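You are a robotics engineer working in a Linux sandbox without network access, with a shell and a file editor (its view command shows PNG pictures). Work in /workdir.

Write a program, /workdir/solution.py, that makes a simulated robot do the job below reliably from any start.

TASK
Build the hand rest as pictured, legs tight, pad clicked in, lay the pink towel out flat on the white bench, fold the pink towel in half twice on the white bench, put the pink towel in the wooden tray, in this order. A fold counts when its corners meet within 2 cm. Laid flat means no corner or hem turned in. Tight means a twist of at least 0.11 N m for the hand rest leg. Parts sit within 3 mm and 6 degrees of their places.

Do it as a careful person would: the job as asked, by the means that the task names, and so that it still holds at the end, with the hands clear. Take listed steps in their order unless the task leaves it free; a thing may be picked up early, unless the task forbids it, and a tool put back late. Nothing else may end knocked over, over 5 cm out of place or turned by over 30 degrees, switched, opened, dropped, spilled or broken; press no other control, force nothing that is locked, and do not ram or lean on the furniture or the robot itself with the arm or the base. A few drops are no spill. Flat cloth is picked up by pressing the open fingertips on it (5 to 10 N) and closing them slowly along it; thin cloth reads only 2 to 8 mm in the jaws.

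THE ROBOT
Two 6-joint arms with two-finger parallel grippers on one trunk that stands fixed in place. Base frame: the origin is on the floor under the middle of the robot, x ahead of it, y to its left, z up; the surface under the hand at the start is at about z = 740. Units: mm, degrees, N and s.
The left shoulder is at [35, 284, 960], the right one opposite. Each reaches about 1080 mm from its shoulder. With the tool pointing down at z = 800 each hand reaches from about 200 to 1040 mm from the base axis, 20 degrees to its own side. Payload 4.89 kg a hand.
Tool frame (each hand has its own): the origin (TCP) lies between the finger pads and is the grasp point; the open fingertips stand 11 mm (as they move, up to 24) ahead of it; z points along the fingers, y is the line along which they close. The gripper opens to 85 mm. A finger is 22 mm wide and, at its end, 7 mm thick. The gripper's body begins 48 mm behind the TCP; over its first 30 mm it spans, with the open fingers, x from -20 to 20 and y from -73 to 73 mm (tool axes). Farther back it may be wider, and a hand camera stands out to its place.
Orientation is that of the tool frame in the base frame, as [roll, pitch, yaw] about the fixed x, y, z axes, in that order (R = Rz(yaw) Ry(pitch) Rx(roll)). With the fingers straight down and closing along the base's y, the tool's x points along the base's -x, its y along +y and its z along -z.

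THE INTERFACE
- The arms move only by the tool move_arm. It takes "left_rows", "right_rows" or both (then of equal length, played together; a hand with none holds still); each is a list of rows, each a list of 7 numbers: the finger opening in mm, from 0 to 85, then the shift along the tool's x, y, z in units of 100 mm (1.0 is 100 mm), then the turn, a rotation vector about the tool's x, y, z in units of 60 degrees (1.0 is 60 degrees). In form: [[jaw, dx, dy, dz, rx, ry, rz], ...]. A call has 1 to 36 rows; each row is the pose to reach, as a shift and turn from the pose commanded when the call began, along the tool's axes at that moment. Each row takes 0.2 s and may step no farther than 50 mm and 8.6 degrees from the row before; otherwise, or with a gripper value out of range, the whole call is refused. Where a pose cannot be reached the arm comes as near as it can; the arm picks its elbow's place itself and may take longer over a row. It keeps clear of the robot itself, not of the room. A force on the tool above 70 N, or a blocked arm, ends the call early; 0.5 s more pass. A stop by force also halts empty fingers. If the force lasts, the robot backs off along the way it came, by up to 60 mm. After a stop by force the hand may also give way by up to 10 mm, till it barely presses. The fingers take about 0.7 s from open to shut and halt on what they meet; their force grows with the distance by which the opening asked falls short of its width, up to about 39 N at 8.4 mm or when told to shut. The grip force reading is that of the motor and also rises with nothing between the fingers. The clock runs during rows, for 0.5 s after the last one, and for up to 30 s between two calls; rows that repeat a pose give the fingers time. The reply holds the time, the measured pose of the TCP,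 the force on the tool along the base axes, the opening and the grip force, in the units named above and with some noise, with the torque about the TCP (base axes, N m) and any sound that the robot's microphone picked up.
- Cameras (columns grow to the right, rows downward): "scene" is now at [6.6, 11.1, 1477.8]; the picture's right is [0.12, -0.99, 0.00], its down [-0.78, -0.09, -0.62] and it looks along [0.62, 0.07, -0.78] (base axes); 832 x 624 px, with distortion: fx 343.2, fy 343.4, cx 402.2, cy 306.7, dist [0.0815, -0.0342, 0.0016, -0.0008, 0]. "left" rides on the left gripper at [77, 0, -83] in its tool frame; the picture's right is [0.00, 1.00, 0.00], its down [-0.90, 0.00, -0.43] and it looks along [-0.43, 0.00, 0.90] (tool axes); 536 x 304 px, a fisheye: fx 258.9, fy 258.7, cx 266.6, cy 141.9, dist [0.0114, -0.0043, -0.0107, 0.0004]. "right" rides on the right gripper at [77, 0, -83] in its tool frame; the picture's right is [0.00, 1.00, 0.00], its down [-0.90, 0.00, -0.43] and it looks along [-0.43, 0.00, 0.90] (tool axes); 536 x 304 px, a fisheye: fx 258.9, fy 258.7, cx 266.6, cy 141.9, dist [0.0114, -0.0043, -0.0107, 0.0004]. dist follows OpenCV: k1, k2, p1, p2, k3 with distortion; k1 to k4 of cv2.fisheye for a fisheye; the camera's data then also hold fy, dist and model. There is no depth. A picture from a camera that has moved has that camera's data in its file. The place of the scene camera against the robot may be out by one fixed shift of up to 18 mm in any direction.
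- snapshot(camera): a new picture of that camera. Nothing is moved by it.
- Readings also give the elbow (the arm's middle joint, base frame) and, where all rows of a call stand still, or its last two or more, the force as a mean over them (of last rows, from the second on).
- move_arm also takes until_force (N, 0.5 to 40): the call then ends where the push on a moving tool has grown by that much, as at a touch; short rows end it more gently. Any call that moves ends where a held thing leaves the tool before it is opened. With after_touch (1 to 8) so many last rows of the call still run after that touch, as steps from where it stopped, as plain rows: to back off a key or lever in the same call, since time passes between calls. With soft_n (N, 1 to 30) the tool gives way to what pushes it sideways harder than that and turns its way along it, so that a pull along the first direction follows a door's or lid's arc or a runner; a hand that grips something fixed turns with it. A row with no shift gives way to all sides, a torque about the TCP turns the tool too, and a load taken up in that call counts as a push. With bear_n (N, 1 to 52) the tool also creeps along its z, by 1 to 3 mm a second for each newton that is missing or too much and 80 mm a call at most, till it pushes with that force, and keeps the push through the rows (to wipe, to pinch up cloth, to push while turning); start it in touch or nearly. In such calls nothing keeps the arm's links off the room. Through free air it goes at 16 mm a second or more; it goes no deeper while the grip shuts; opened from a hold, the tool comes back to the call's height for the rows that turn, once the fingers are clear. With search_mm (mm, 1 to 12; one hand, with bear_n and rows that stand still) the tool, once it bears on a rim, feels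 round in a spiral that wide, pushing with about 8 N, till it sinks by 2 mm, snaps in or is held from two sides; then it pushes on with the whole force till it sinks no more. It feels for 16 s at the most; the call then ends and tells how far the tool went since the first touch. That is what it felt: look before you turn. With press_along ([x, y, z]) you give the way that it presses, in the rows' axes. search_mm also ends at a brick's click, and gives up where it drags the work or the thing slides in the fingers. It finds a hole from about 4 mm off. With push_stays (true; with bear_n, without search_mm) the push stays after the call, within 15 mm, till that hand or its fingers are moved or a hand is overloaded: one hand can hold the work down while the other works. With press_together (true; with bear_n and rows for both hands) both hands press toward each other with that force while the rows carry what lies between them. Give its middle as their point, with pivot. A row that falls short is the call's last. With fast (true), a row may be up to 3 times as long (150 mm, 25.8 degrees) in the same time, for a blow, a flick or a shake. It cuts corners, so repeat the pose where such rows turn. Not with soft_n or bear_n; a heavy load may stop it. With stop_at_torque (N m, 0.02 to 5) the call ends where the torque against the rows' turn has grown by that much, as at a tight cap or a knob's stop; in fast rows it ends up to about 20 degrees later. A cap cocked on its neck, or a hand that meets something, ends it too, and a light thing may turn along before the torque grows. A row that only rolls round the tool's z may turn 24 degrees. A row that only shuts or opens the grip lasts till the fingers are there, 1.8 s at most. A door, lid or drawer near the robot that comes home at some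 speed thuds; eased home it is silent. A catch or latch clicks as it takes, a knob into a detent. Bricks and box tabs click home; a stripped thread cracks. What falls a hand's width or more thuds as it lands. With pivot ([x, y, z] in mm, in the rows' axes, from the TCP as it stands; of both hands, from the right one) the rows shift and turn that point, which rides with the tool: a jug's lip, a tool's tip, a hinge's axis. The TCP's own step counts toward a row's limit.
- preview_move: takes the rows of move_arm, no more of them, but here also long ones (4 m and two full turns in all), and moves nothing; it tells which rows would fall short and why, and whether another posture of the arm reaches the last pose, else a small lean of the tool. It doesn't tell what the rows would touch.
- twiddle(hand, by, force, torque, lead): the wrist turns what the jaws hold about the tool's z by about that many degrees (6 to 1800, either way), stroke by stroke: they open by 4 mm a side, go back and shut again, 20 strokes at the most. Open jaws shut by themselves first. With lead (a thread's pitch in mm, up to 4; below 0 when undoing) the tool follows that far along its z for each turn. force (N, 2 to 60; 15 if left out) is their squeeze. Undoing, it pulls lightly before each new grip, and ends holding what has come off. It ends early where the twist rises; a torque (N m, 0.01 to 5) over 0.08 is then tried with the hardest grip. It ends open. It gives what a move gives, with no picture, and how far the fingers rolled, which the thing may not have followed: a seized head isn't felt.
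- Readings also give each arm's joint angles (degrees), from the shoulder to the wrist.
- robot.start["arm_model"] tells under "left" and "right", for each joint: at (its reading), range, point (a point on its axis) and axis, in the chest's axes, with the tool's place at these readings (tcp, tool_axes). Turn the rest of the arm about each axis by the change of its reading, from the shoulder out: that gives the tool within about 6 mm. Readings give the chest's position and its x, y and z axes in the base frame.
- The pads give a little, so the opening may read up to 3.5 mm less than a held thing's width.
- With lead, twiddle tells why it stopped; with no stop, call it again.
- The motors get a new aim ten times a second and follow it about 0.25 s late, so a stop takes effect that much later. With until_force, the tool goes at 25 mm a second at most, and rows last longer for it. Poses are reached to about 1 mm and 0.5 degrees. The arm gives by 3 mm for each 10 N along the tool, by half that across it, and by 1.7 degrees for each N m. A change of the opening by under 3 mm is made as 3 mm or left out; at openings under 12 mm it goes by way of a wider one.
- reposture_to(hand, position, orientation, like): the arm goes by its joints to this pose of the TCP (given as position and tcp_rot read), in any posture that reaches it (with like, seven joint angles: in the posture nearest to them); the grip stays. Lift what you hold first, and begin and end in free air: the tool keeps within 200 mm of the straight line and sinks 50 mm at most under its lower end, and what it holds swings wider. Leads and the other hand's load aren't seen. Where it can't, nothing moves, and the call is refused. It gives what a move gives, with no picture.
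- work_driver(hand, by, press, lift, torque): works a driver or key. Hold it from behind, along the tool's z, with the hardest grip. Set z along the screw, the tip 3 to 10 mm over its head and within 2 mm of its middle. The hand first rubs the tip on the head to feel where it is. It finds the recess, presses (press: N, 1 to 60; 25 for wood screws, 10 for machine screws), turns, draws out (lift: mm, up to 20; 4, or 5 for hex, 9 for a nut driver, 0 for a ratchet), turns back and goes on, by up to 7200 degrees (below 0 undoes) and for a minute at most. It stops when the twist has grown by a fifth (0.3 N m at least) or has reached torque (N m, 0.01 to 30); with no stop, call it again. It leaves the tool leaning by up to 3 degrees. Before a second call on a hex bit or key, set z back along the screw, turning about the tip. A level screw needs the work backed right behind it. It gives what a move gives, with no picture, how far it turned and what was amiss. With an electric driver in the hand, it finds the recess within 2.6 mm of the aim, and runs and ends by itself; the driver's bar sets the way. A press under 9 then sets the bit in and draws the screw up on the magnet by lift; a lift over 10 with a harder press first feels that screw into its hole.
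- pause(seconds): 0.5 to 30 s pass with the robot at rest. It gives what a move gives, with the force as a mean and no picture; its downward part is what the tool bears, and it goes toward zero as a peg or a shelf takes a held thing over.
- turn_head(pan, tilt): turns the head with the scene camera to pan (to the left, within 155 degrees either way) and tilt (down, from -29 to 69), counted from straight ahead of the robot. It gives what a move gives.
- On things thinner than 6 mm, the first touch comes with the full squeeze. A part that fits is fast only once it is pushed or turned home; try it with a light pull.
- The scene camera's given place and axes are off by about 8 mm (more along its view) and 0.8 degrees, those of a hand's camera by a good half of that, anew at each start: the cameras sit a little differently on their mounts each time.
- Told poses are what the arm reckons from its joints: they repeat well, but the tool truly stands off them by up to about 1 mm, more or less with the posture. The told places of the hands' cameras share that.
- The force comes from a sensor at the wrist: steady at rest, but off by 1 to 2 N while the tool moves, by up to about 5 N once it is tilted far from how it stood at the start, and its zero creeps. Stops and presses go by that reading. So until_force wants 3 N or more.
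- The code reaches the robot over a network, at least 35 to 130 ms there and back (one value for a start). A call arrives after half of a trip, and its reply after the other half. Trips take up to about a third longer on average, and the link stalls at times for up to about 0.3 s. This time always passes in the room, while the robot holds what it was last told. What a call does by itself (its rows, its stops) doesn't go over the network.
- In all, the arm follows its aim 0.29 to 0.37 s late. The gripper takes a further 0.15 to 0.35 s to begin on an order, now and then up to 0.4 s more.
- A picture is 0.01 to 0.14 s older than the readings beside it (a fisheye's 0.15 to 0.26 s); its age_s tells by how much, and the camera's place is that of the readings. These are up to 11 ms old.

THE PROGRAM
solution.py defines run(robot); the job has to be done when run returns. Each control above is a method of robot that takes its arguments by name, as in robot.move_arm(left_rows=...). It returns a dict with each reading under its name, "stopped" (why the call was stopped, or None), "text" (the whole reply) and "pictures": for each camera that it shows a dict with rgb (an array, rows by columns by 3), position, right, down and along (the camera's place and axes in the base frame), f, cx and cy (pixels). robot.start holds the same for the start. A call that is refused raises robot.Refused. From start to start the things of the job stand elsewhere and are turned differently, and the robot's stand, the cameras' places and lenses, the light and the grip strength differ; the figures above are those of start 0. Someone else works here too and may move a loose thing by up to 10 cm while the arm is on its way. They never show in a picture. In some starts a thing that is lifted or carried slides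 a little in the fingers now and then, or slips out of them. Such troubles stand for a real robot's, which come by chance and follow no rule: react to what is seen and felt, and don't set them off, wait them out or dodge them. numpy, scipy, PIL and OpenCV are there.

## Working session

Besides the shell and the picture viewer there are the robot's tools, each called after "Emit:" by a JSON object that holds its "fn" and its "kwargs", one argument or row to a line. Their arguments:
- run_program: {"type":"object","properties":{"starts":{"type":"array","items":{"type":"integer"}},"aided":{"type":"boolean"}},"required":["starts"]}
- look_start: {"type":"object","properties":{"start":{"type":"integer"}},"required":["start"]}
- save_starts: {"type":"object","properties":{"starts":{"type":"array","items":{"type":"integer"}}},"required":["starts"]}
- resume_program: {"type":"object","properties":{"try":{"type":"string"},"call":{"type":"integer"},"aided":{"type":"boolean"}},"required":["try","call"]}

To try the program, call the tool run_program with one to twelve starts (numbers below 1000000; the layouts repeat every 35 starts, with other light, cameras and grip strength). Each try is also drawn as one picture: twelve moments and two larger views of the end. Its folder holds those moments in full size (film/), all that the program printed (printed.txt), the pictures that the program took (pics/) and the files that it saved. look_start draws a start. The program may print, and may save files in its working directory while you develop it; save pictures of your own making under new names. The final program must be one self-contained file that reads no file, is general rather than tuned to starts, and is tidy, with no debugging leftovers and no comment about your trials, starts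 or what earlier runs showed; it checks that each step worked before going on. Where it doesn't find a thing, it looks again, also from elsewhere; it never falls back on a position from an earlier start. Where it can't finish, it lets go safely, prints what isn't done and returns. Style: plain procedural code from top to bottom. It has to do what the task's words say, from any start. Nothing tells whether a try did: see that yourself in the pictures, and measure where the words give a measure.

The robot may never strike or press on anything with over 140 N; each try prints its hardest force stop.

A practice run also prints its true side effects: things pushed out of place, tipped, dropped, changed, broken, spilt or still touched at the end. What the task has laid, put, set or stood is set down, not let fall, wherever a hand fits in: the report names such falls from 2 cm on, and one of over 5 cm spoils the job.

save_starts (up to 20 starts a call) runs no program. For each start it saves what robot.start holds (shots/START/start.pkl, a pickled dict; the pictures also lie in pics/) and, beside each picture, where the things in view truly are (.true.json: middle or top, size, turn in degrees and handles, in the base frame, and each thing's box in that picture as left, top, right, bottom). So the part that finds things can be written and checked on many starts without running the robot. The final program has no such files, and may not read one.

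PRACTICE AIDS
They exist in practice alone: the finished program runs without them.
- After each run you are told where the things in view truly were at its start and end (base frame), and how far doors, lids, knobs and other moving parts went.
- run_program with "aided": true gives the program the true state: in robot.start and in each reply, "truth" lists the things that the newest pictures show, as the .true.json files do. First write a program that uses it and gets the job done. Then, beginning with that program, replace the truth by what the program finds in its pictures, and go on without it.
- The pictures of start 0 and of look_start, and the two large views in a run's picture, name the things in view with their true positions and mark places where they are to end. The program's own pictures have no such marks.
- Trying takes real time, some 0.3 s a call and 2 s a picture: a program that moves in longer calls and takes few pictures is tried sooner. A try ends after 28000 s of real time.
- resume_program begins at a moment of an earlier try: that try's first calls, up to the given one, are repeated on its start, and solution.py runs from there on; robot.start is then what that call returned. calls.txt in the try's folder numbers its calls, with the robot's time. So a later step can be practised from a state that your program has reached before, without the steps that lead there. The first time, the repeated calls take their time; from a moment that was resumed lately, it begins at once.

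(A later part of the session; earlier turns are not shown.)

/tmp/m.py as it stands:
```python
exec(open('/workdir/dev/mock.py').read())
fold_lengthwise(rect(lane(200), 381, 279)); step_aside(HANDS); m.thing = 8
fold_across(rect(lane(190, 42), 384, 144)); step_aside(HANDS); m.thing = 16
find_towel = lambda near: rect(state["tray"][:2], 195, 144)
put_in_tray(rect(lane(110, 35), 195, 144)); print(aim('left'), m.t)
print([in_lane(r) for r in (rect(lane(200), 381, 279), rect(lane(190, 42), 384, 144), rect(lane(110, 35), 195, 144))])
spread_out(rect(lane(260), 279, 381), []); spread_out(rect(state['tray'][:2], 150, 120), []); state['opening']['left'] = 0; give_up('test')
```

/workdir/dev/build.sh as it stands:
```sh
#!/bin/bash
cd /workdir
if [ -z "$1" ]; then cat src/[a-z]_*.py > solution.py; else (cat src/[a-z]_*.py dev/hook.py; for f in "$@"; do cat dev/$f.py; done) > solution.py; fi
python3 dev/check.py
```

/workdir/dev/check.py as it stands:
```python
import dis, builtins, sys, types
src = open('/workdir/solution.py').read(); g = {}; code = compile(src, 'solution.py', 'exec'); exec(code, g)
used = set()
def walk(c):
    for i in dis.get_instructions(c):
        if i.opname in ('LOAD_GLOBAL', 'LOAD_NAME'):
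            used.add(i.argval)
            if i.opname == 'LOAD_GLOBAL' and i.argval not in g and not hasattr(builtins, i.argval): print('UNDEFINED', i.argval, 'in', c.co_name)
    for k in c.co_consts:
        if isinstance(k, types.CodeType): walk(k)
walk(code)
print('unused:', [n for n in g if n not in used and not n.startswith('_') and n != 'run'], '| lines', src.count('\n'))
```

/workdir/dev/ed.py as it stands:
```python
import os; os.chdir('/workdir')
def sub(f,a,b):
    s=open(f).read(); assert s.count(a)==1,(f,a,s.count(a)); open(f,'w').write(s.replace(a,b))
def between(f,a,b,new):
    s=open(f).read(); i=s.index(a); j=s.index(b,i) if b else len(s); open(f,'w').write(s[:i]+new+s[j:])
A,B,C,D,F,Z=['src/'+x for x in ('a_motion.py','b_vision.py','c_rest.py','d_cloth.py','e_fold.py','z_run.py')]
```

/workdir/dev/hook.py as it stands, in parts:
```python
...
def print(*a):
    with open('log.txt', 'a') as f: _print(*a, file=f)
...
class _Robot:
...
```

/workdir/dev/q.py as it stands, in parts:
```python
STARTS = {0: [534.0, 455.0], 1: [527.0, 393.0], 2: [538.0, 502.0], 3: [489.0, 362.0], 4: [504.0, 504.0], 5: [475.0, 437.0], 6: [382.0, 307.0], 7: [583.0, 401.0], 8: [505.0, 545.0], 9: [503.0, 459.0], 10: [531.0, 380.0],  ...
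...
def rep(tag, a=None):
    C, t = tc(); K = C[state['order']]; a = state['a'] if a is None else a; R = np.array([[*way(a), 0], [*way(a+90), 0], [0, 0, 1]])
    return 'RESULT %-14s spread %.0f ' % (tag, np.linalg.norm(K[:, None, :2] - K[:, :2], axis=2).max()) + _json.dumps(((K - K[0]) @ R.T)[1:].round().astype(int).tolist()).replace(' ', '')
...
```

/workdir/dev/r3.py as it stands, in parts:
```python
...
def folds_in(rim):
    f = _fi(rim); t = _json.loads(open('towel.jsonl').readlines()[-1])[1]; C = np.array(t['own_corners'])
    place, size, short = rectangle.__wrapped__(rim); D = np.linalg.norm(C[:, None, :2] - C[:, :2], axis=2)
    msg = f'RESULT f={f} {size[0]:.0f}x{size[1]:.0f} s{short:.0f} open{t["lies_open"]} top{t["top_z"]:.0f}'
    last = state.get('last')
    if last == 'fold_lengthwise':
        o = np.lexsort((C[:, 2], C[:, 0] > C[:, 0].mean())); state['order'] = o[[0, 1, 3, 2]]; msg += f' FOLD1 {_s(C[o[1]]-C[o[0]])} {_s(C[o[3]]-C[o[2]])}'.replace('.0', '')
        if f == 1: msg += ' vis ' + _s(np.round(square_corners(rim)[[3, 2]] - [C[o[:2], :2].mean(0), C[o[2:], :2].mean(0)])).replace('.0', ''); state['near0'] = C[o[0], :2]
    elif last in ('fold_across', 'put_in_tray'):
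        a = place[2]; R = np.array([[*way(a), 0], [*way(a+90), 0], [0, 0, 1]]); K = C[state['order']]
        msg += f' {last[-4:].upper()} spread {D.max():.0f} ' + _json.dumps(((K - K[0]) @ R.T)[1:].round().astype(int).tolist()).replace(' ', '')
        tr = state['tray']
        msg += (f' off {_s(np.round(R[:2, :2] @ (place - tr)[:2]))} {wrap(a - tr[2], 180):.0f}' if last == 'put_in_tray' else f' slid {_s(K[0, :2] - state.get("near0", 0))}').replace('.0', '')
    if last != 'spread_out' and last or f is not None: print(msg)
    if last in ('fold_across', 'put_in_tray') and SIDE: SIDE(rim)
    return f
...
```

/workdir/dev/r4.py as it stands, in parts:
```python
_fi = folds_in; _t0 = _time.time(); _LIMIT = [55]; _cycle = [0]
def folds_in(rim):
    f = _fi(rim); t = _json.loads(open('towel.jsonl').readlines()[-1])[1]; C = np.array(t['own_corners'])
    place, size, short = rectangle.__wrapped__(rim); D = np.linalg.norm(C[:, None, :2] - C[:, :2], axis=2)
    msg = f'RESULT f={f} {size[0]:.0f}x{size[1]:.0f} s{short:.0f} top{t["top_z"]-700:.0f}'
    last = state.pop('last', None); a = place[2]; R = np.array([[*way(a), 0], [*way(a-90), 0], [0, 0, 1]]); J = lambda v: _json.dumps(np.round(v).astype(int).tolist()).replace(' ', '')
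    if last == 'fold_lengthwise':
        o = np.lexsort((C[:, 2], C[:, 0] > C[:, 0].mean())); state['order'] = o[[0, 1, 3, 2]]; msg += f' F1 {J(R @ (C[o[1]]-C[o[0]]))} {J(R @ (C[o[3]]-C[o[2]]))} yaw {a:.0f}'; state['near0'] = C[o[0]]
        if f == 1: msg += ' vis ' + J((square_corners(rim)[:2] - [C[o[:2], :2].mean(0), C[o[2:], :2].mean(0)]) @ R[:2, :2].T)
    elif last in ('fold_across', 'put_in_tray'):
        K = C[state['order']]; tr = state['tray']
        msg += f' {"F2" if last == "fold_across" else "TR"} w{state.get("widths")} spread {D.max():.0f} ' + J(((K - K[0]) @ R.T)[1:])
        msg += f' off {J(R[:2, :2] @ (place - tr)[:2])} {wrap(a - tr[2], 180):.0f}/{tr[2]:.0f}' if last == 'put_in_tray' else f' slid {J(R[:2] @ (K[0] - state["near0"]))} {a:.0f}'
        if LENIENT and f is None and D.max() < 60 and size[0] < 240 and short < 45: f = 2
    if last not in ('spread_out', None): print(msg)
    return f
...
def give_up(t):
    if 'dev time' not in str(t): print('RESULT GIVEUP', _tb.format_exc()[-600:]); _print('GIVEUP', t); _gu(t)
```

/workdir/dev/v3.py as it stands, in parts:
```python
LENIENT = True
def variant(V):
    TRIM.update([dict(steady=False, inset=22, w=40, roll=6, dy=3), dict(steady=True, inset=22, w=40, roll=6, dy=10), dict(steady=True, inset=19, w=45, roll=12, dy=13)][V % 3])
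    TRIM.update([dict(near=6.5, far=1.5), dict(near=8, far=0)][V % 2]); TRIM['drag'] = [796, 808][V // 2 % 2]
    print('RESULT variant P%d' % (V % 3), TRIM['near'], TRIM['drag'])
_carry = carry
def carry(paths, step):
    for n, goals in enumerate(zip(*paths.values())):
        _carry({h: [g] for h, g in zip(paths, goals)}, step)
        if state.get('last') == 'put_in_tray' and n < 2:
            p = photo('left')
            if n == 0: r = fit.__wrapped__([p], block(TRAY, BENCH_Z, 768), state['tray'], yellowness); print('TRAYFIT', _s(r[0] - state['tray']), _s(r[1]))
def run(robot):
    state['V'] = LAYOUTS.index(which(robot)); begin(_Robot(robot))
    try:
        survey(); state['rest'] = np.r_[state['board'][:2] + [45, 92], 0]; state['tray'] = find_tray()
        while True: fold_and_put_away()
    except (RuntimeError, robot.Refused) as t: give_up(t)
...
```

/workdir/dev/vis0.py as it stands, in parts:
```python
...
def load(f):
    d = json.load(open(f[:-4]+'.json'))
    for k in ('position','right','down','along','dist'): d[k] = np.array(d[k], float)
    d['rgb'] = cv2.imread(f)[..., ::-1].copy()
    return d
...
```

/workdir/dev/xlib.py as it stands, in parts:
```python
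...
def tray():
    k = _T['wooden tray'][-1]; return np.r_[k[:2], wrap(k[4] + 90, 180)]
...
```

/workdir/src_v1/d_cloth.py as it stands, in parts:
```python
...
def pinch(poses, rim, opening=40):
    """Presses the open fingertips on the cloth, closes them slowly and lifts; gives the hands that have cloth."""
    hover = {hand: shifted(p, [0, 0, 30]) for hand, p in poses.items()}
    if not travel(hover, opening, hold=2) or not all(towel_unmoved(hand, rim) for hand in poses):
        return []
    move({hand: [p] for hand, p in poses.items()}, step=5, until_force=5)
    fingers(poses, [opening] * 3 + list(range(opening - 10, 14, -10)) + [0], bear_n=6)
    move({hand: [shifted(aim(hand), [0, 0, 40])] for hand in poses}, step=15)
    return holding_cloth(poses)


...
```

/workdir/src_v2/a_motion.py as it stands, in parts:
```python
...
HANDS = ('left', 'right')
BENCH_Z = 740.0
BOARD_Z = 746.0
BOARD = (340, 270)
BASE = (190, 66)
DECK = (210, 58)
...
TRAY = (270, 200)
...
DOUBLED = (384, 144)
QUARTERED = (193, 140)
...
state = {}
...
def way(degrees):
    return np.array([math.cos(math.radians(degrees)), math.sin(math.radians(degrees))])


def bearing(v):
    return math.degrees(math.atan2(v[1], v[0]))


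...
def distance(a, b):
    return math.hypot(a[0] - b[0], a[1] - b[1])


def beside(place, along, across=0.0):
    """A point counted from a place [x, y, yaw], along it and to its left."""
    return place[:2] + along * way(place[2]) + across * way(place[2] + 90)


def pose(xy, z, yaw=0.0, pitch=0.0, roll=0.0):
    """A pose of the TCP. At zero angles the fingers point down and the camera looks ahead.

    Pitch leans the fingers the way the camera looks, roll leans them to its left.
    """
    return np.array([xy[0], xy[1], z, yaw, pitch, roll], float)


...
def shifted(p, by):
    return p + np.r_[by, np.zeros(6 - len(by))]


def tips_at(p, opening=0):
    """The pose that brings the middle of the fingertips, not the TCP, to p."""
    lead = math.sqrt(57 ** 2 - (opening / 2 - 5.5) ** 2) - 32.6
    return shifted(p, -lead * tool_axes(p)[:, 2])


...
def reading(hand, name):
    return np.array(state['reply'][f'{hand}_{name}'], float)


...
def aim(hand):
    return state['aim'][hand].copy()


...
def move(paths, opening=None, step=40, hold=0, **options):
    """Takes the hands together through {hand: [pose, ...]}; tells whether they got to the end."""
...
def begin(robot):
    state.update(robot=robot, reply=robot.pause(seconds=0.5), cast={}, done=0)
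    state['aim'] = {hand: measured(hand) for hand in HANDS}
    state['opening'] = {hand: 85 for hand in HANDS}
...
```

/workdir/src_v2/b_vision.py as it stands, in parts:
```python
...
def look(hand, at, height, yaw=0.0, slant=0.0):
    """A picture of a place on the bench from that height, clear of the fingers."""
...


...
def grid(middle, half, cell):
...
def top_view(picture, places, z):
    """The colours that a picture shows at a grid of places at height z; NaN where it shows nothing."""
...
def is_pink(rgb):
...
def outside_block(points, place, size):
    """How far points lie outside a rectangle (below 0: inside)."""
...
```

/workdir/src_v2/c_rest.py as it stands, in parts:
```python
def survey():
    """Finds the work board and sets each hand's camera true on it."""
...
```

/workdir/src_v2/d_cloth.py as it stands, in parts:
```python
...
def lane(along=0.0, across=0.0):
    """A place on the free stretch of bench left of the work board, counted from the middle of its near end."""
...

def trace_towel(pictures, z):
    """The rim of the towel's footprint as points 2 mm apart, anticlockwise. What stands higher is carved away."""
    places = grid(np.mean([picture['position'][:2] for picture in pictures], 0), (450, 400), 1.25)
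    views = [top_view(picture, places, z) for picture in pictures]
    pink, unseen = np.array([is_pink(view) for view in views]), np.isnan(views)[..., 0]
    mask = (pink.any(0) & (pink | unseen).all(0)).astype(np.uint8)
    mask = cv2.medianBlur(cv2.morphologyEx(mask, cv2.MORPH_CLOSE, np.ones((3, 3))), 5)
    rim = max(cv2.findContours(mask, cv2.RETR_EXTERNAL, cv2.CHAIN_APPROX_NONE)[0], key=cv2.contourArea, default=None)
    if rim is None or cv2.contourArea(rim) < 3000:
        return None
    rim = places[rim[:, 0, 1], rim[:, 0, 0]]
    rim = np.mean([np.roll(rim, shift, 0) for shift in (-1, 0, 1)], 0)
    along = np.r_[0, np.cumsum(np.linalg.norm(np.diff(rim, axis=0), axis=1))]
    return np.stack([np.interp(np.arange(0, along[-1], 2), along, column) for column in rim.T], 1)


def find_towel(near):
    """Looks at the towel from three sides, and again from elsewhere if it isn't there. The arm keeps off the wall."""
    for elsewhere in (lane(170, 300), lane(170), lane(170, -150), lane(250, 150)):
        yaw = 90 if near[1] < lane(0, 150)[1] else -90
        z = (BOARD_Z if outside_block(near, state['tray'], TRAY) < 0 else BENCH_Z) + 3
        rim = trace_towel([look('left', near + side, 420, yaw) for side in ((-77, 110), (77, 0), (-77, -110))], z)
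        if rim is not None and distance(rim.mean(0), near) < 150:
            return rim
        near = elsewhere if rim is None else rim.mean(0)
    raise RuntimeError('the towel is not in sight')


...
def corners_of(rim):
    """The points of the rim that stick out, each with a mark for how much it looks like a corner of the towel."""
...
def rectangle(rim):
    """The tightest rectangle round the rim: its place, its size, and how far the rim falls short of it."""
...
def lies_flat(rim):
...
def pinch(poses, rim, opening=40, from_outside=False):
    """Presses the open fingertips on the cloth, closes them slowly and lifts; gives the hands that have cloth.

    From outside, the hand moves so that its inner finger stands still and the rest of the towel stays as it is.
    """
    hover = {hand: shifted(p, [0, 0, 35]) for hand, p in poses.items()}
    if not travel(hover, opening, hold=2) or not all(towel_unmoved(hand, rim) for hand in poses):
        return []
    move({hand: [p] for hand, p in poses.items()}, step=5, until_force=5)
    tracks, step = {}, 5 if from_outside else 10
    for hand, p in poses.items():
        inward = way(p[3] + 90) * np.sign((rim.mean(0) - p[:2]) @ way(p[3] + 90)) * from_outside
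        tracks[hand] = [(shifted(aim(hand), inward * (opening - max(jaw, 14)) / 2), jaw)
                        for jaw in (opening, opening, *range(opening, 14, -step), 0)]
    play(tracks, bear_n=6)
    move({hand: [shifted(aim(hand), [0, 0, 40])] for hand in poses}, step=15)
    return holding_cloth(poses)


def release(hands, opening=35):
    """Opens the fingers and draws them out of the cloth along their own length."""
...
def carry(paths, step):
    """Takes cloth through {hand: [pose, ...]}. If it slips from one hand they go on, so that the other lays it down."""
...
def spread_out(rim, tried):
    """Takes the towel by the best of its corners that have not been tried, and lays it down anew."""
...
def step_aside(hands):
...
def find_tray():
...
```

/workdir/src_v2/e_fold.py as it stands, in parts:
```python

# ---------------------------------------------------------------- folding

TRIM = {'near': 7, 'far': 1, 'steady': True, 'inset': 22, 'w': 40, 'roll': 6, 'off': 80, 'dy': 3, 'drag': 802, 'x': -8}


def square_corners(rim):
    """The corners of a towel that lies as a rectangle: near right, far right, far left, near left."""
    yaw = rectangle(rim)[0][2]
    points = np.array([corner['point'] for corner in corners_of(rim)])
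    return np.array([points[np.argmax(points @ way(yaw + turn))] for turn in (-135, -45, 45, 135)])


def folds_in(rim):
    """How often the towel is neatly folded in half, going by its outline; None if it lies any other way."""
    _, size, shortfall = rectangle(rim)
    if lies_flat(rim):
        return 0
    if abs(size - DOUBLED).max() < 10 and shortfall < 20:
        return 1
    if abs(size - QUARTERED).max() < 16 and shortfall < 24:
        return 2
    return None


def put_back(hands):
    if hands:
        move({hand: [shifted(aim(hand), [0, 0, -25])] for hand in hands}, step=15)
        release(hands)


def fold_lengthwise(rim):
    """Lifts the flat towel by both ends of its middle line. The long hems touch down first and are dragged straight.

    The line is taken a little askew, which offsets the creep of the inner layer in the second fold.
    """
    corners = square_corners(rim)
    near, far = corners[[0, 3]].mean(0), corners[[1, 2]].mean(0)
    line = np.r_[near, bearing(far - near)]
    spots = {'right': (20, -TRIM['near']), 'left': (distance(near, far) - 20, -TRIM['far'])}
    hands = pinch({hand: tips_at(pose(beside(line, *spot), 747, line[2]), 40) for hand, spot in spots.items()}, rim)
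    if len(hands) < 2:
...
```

View /workdir/w/a.png

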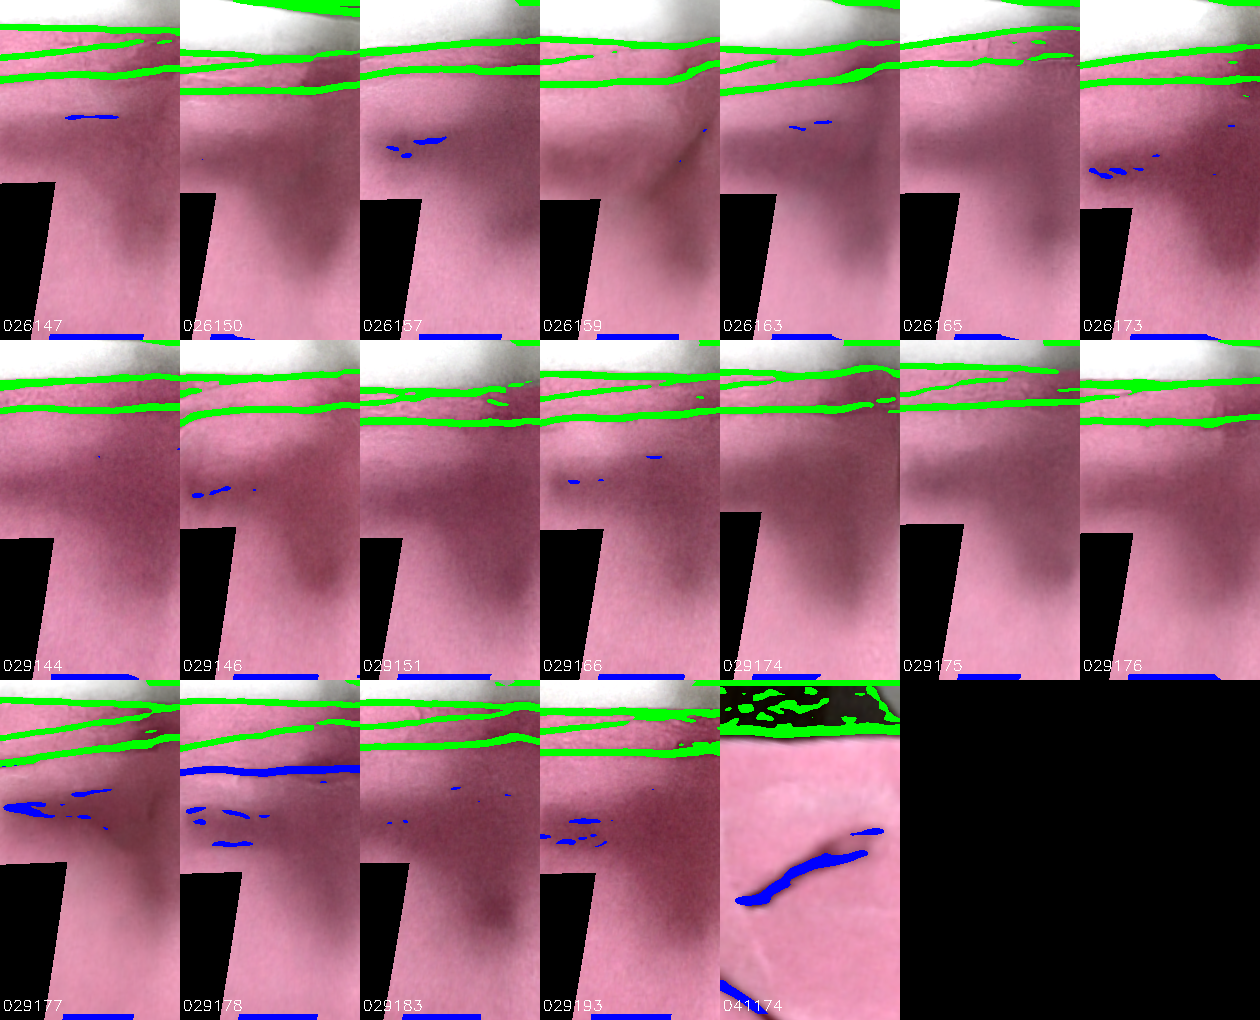

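```bash
cd /workdir && cp src_v1/d_cloth.py src/d_cloth.py && python3 - <<'E'
exec(open('dev/ed.py').read())
sub(D,"hover = {hand: shifted(p, [0, 0, 30])","hover = {hand: shifted(p, [0, 0, 35])")
sub(D,'''        z = (BOARD_Z if outside_block(near, state['tray'], TRAY) < 0 else BENCH_Z) + 3
        rim = trace_towel([look('left', near + side, 420, yaw) for side in ((-77, 110), (77, 0), (-77, -110))], z)
''','''        pictures = [look('left', near + side, 420, yaw) for side in ((-77, 110), (77, 0), (-77, -110))]
        rim = trace_towel(pictures, floor_under(near) + 3)
''')
sub(D,'''def trace_towel(''','''def floor_under(point):
    return TRAY_Z if outside_block(point, state['tray'], TRAY) < 0 else BENCH_Z


def trace_towel(''')
sub(A,"BOARD_Z = 746.0\n","BOARD_Z = 746.0\nTRAY_Z = 746.0\n")
open(F,'w').write('''

# ---------------------------------------------------------------- folding

TRIM = {'twist': 0, 'off': 79, 'z': 799, 'tl': -12}


def square_corners(rim):
    """The corners of a towel that lies as a rectangle: near right, far right, far left, near left."""
    yaw = rectangle(rim)[0][2]
    points = np.array([corner['point'] for corner in corners_of(rim)])
    return np.array([points[np.argmax(points @ way(yaw + turn))] for turn in (-135, -45, 45, 135)])


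def left_corners(rim):
    """The near and the far end of the towel's left edge, each as a place that looks along this edge."""
    _, _, far, near = square_corners(rim)
    return [np.r_[corner, bearing(far - near)] for corner in (near, far)]


def hem_gap(rim):
    """How far the top layer ends short of the open corner. Seen from close by, each hem casts a dark line."""
    corner, _ = left_corners(rim)
    picture = look('left', beside(corner, 27, -40), 175, corner[2], 20)
    along, across = np.split(grid((65, -60), (85, 45), 0.5), 2, -1)
    view = top_view(picture, beside(corner, along, across), floor_under(rim.mean(0)) + 24)
    depth = 0.5 * np.cumsum(is_pink(view), 0) + 0.15 * across[..., 0]
    shade = cv2.GaussianBlur(np.log(view.sum(2) + 0.01), (0, 0), 4, sigmaY=2)
    lines = (shade[:-12] + shade[12:]) / 2 - shade[6:-6] > 0.2
    return depth[6:-6][lines].max(initial=0)


def folds_in(rim):
    """How often the towel is neatly folded in half; None if it lies any other way."""
    _, size, shortfall = rectangle(rim)
    if lies_flat(rim):
        return 0
    if abs(size - DOUBLED).max() < 10 and shortfall < 20:
        return 1
    if abs(size - QUARTERED).max() < 14 and shortfall < 24 and hem_gap(rim) < 22:
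        return 2
    return None


def put_back(hands):
    if hands:
        move({hand: [shifted(aim(hand), [0, 0, -25])] for hand in hands}, step=15)
        release(hands)


def fold_lengthwise(rim):
    """Lifts the flat towel by both ends of its middle line. The long hems touch down first and are dragged straight."""
    corners = square_corners(rim)
    near, far = corners[[0, 3]].mean(0), corners[[1, 2]].mean(0)
    line = np.r_[near, bearing(far - near)]
    spots = dict(zip(HANDS if lane()[1] < 60 else HANDS[::-1], (20, distance(near, far) - 20)))
    hands = pinch({hand: tips_at(pose(beside(line, along), 747, line[2] + TRIM['twist']), 40) for hand, along in spots.items()}, rim)
    if len(hands) < 2:
        put_back(hands)
        return
    stages = [(20, 925, 0), (150, 925, 42), (150, 879, 42), (65, 837, 42), (20, 815, 42), (-30, 755, 42)]
    carry({hand: [tips_at(pose(lane(along, across), z, 0, 0, lean)) for across, z, lean in stages]
           for hand, along in spots.items()}, 18)
    release(hands)


def hem_poses(corner, along, z, lean, stagger=0, opening=0):
    """Both hands on the short hems of the doubled towel. The left one closes along them, so that they spring flat."""
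    return {'left': tips_at(pose(beside(corner, along, -22), z, corner[2], lean), opening),
            'right': tips_at(pose(beside(corner, along - stagger, -124), z, corner[2] - 90, -19, lean), opening)}


def fold_across(rim):
    """Takes the far end of the doubled towel over to the near end. Let go short of it, the hems unroll onto it."""
    near, far = left_corners(rim)
    hands = pinch(hem_poses(far, -10, 750, 0, 12, 40), rim)
    if len(hands) < 2 or reading('left', 'width') < 5:
        put_back(hands)
        return
    near[:2] = beside(near, 0, -3)
    stages = [hem_poses(far, -60, 835, 0, 12), hem_poses(far, -150, 870, 10, 6), hem_poses(far, -215, 850, 15),
              hem_poses(near, TRIM['off'] + 25, 802, 15), hem_poses(near, TRIM['off'], 772, 15)]
    carry({hand: [stage[hand] for stage in stages] for hand in hands}, 18)
    release(hands)


def over_tray(along, z, lean=0):
    return tips_at(pose(beside(state['tray'], along, 26), z, state['tray'][2] - 94, -12, lean))


def put_in_tray(rim):
    """Takes the folded towel by all its short hems at once, which keeps them together, and draws it into the tray.

    They are let go with room to spring flat. Tells whether the towel then lies folded in the tray.
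    """
    right, _, _, left = square_corners(rim)
    hems = np.r_[left, bearing(right - left)]
    grip, *lift = (tips_at(pose(beside(hems, 42, inset), z, hems[2], -12, 8), 70)
                   for inset, z in ((34, 750), (74, 850), (144, 975)))
    hands = pinch({'left': grip}, rim, 70)
    if not hands or reading('left', 'width') < 11:
        put_back(hands)
        return False
    carry({'left': [*lift, over_tray(100, 985)]}, 18)
    state['tray'] = find_tray()
    carry({'left': [over_tray(100, 966), over_tray(100, 891), over_tray(41, 861), over_tray(-4, 815, TRIM['tl']),
                    over_tray(-28, TRIM['z'], TRIM['tl'])]}, 18)
    release(hands, 70)
    rim = find_towel(state['tray'][:2])
    state['tray'] = find_tray()
    return folds_in(rim) == 2 and outside_block(rim, state['tray'], TRAY).max() < 0


def in_lane(rim):
    return outside_block(rim, np.r_[lane(205), 0], (470, 370)).max() < 0 and abs(rectangle(rim)[0][2]) < 25


def fold_and_put_away():
    """Each look at the towel decides the next move. A fold that has come out badly is spread out and made anew."""
    tried, expected = [], 0
    for _ in range(40):
        rim = find_towel(lane(170))
        folds = folds_in(rim) if in_lane(rim) else None
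        if folds is None or folds > expected:
            state['done'], expected = 1, 0
            spread_out(rim, tried)
        elif folds < 2:
            state['done'], expected = 2, folds + 1
            (fold_lengthwise, fold_across)[folds](rim)
            step_aside(HANDS)
        else:
            state['done'] = 3
            if put_in_tray(rim):
                return
    raise RuntimeError('the towel does not come right')
''')
between('dev/r4.py','LENIENT = True',None,'''LENIENT = True
_hg = hem_gap
def hem_gap(rim):
    state['gap'] = g = _hg(rim); return g
def variant(V):
    TRIM['twist'] = [-5, -10, -16][V % 3]; TRIM.update([dict(z=797, tl=-8), dict(z=802, tl=-16)][V % 2])
    print('RESULT variant', TRIM['twist'], TRIM['tl'])
def run(robot):
    begin(_Robot(robot))
    try:
        survey(); state['rest'] = np.r_[state['board'][:2] + [45, 92], 0]; state['tray'] = find_tray()
        state['V'] = int(np.argmin([distance(state['tray'], STARTS[s]) for s in LAYOUTS]))
        while True:
            fold_and_put_away()
            if _time.time() - _t0 > 60 * (_LIMIT[0] - 10): break
    except (RuntimeError, robot.Refused) as t: give_up(t)
''')
sub('dev/r4.py',''' w{state.get("widths")} spread''',''' w{state.get("widths")} gap{state.pop("gap", -1):.0f} spread''')
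sub('dev/r4.py','[*way(a-90), 0]','[*way(a+90), 0]')
sub('dev/r4.py','square_corners(rim)[:2]','square_corners(rim)[[3, 2]]')
sub('dev/r4.py','_LIMIT = [55]','_LIMIT = [34]')
sub('dev/r4.py',"        if f == 1: msg","        if f is None and 375 < size[0] < 405 and size[1] < 156 and short < 28: f = 1\n        if f == 1: msg")
E
bash dev/build.sh; sed -i 's|^find_towel = .*|find_towel = lambda near: rect(state["tray"][:2], 195, 144); hem_gap = lambda rim: 3|' /tmp/m.py; python3 /tmp/m.py
cat > /tmp/b.py <<'E'
exec(open('/workdir/dev/off.py').read())
import pickle
out=pickle.load(open('/tmp/pk.pkl','rb')); seen=set(); state['tray']=np.array([0,2000.,0])
for o in out:
    p=o['next']
    if o['run'][:3]=='041': p=o['pics'][1]
    elif p is None or abs(p['position'][2]-916)>6 or (o['run'],o['tray']) in seen or o['tray']: continue
    seen.add((o['run'],o['tray'])); look=lambda *a: p
    print(o['run'][-3:],round(hem_gap(o['rim']),1),end='; ')
E
python3 /tmp/b.py; grep -h "pinch\|w[0-9]" runs/029_start144/log.txt | grep -A1 "bear_n': 6" | sed -n '13,24p' | cut -c1-170
```

```text
unused: [] | lines 1071
[518.03156855 460.45465812 873.92941683 -77.         -12.
 -12.        ] 73.7
[np.True_, np.True_, np.True_]
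Stopped: test. Not done: build the hand rest, lay the towel flat, fold the towel twice, put the towel in the tray.
147 19.6; 150 14.2; 157 14.0; 159 15.0; 163 12.7; 165 1.7; 173 12.9; 144 14.4; 146 13.4; 151 13.0; 166 16.8; 174 12.5; 175 14.1; 176 16.3; 177 19.9; 178 32.2; 183 16.4; 193 18.8; 174 127.0;       #281 t754 {'bear_n': 6} l [693.0,171.1,769.7] F[1.7,-0.3,6.5] w5.9 r [677.9,66.4,767.5] F[0.0,0.3,6.4] w6.3 
 pinch ({left:[692.4,171.8,774.5,-0.6,0.0,0.0],right:[678.2,62.6,773.3,-90.6,-19.0,0.0]} <(513, 2)>) -> (left right)
--
      #299 t793 {'bear_n': 6} l [700.7,170.1,769.2] F[1.0,-0.3,5.5] w4.1 r [686.9,63.8,766.5] F[-1.7,-1.9,6.5] w0.0 
 pinch ({left:[700.4,170.7,774.5,-0.3,0.0,0.0],right:[686.8,61.5,773.3,-90.3,-19.0,0.0]} <(505, 2)>) -> (left)
--
      #317 t831 {'bear_n': 6} l [701.6,187.2,769.3] F[-0.6,-0.7,5.9] w6.3 r [694.0,81.5,766.9] F[-0.3,0.5,7.3] w0.0 
 pinch ({left:[700.8,188.0,774.5,3.7,0.0,0.0],right:[694.9,78.0,773.3,-86.3,-19.0,0.0]} <(507, 2)>) -> (left)
--
      #336 t869 {'bear_n': 6} l [714.2,116.3,769.9] F[1.2,-0.5,6.2] w6.7 r [357.3,162.5,770.4] F[-0.3,-0.3,6.1] w4.4 
pinch ({left:[713.8,116.9,770.5,-7.3,0.0,0.0],right:[357.3,162.5,770.5,-7.3,0.0,0.0]} <(504, 2)>) -> (left right)
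--Traceback (most recent call last):
  File "<stdin>", line 150, in <module>
  File "<string>", line 5, in between
ValueError: substring not found
```

```bash
cd /workdir && cat > dev/v4.py <<'E'
LENIENT = True
LAYOUTS = [17, 25, 11, 6, 19, 30, 2, 13, 3, 20, 27, 8]
_hg = hem_gap
def hem_gap(rim):
    state['gap'] = g = _hg(rim); return g
def variant(V):
    TRIM['twist'] = [-5, -10, -16][V % 3]; TRIM.update([dict(z=797, tl=-8), dict(z=802, tl=-16)][V % 2])
    print('RESULT variant', TRIM['twist'], TRIM['tl'])
def run(robot):
    begin(_Robot(robot))
    try:
        survey(); state['rest'] = np.r_[state['board'][:2] + [45, 92], 0]; state['tray'] = find_tray()
        state['V'] = int(np.argmin([distance(state['tray'], STARTS[s]) for s in LAYOUTS]))
        while True:
            fold_and_put_away()
            if _time.time() - _t0 > 60 * (_LIMIT[0] - 10): break
    except (RuntimeError, robot.Refused) as t: give_up(t)
E
python3 - <<'E'
exec(open('dev/ed.py').read())
sub('dev/r4.py',''' w{state.get("widths")} spread''',''' w{state.get("widths")} gap{state.pop("gap", -1):.0f} spread''')
sub('dev/r4.py','[*way(a-90), 0]','[*way(a+90), 0]')
sub('dev/r4.py','square_corners(rim)[:2]','square_corners(rim)[[3, 2]]')
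sub('dev/r4.py','_LIMIT = [55]','_LIMIT = [34]')
sub('dev/r4.py',"        if f == 1: msg","        if LENIENT and f is None and 375 < size[0] < 405 and size[1] < 156 and short < 28: f = 1\n        if f == 1: msg")
E
bash dev/build.sh which r4 v4
```

```text
unused: ['which'] | lines 1175
```

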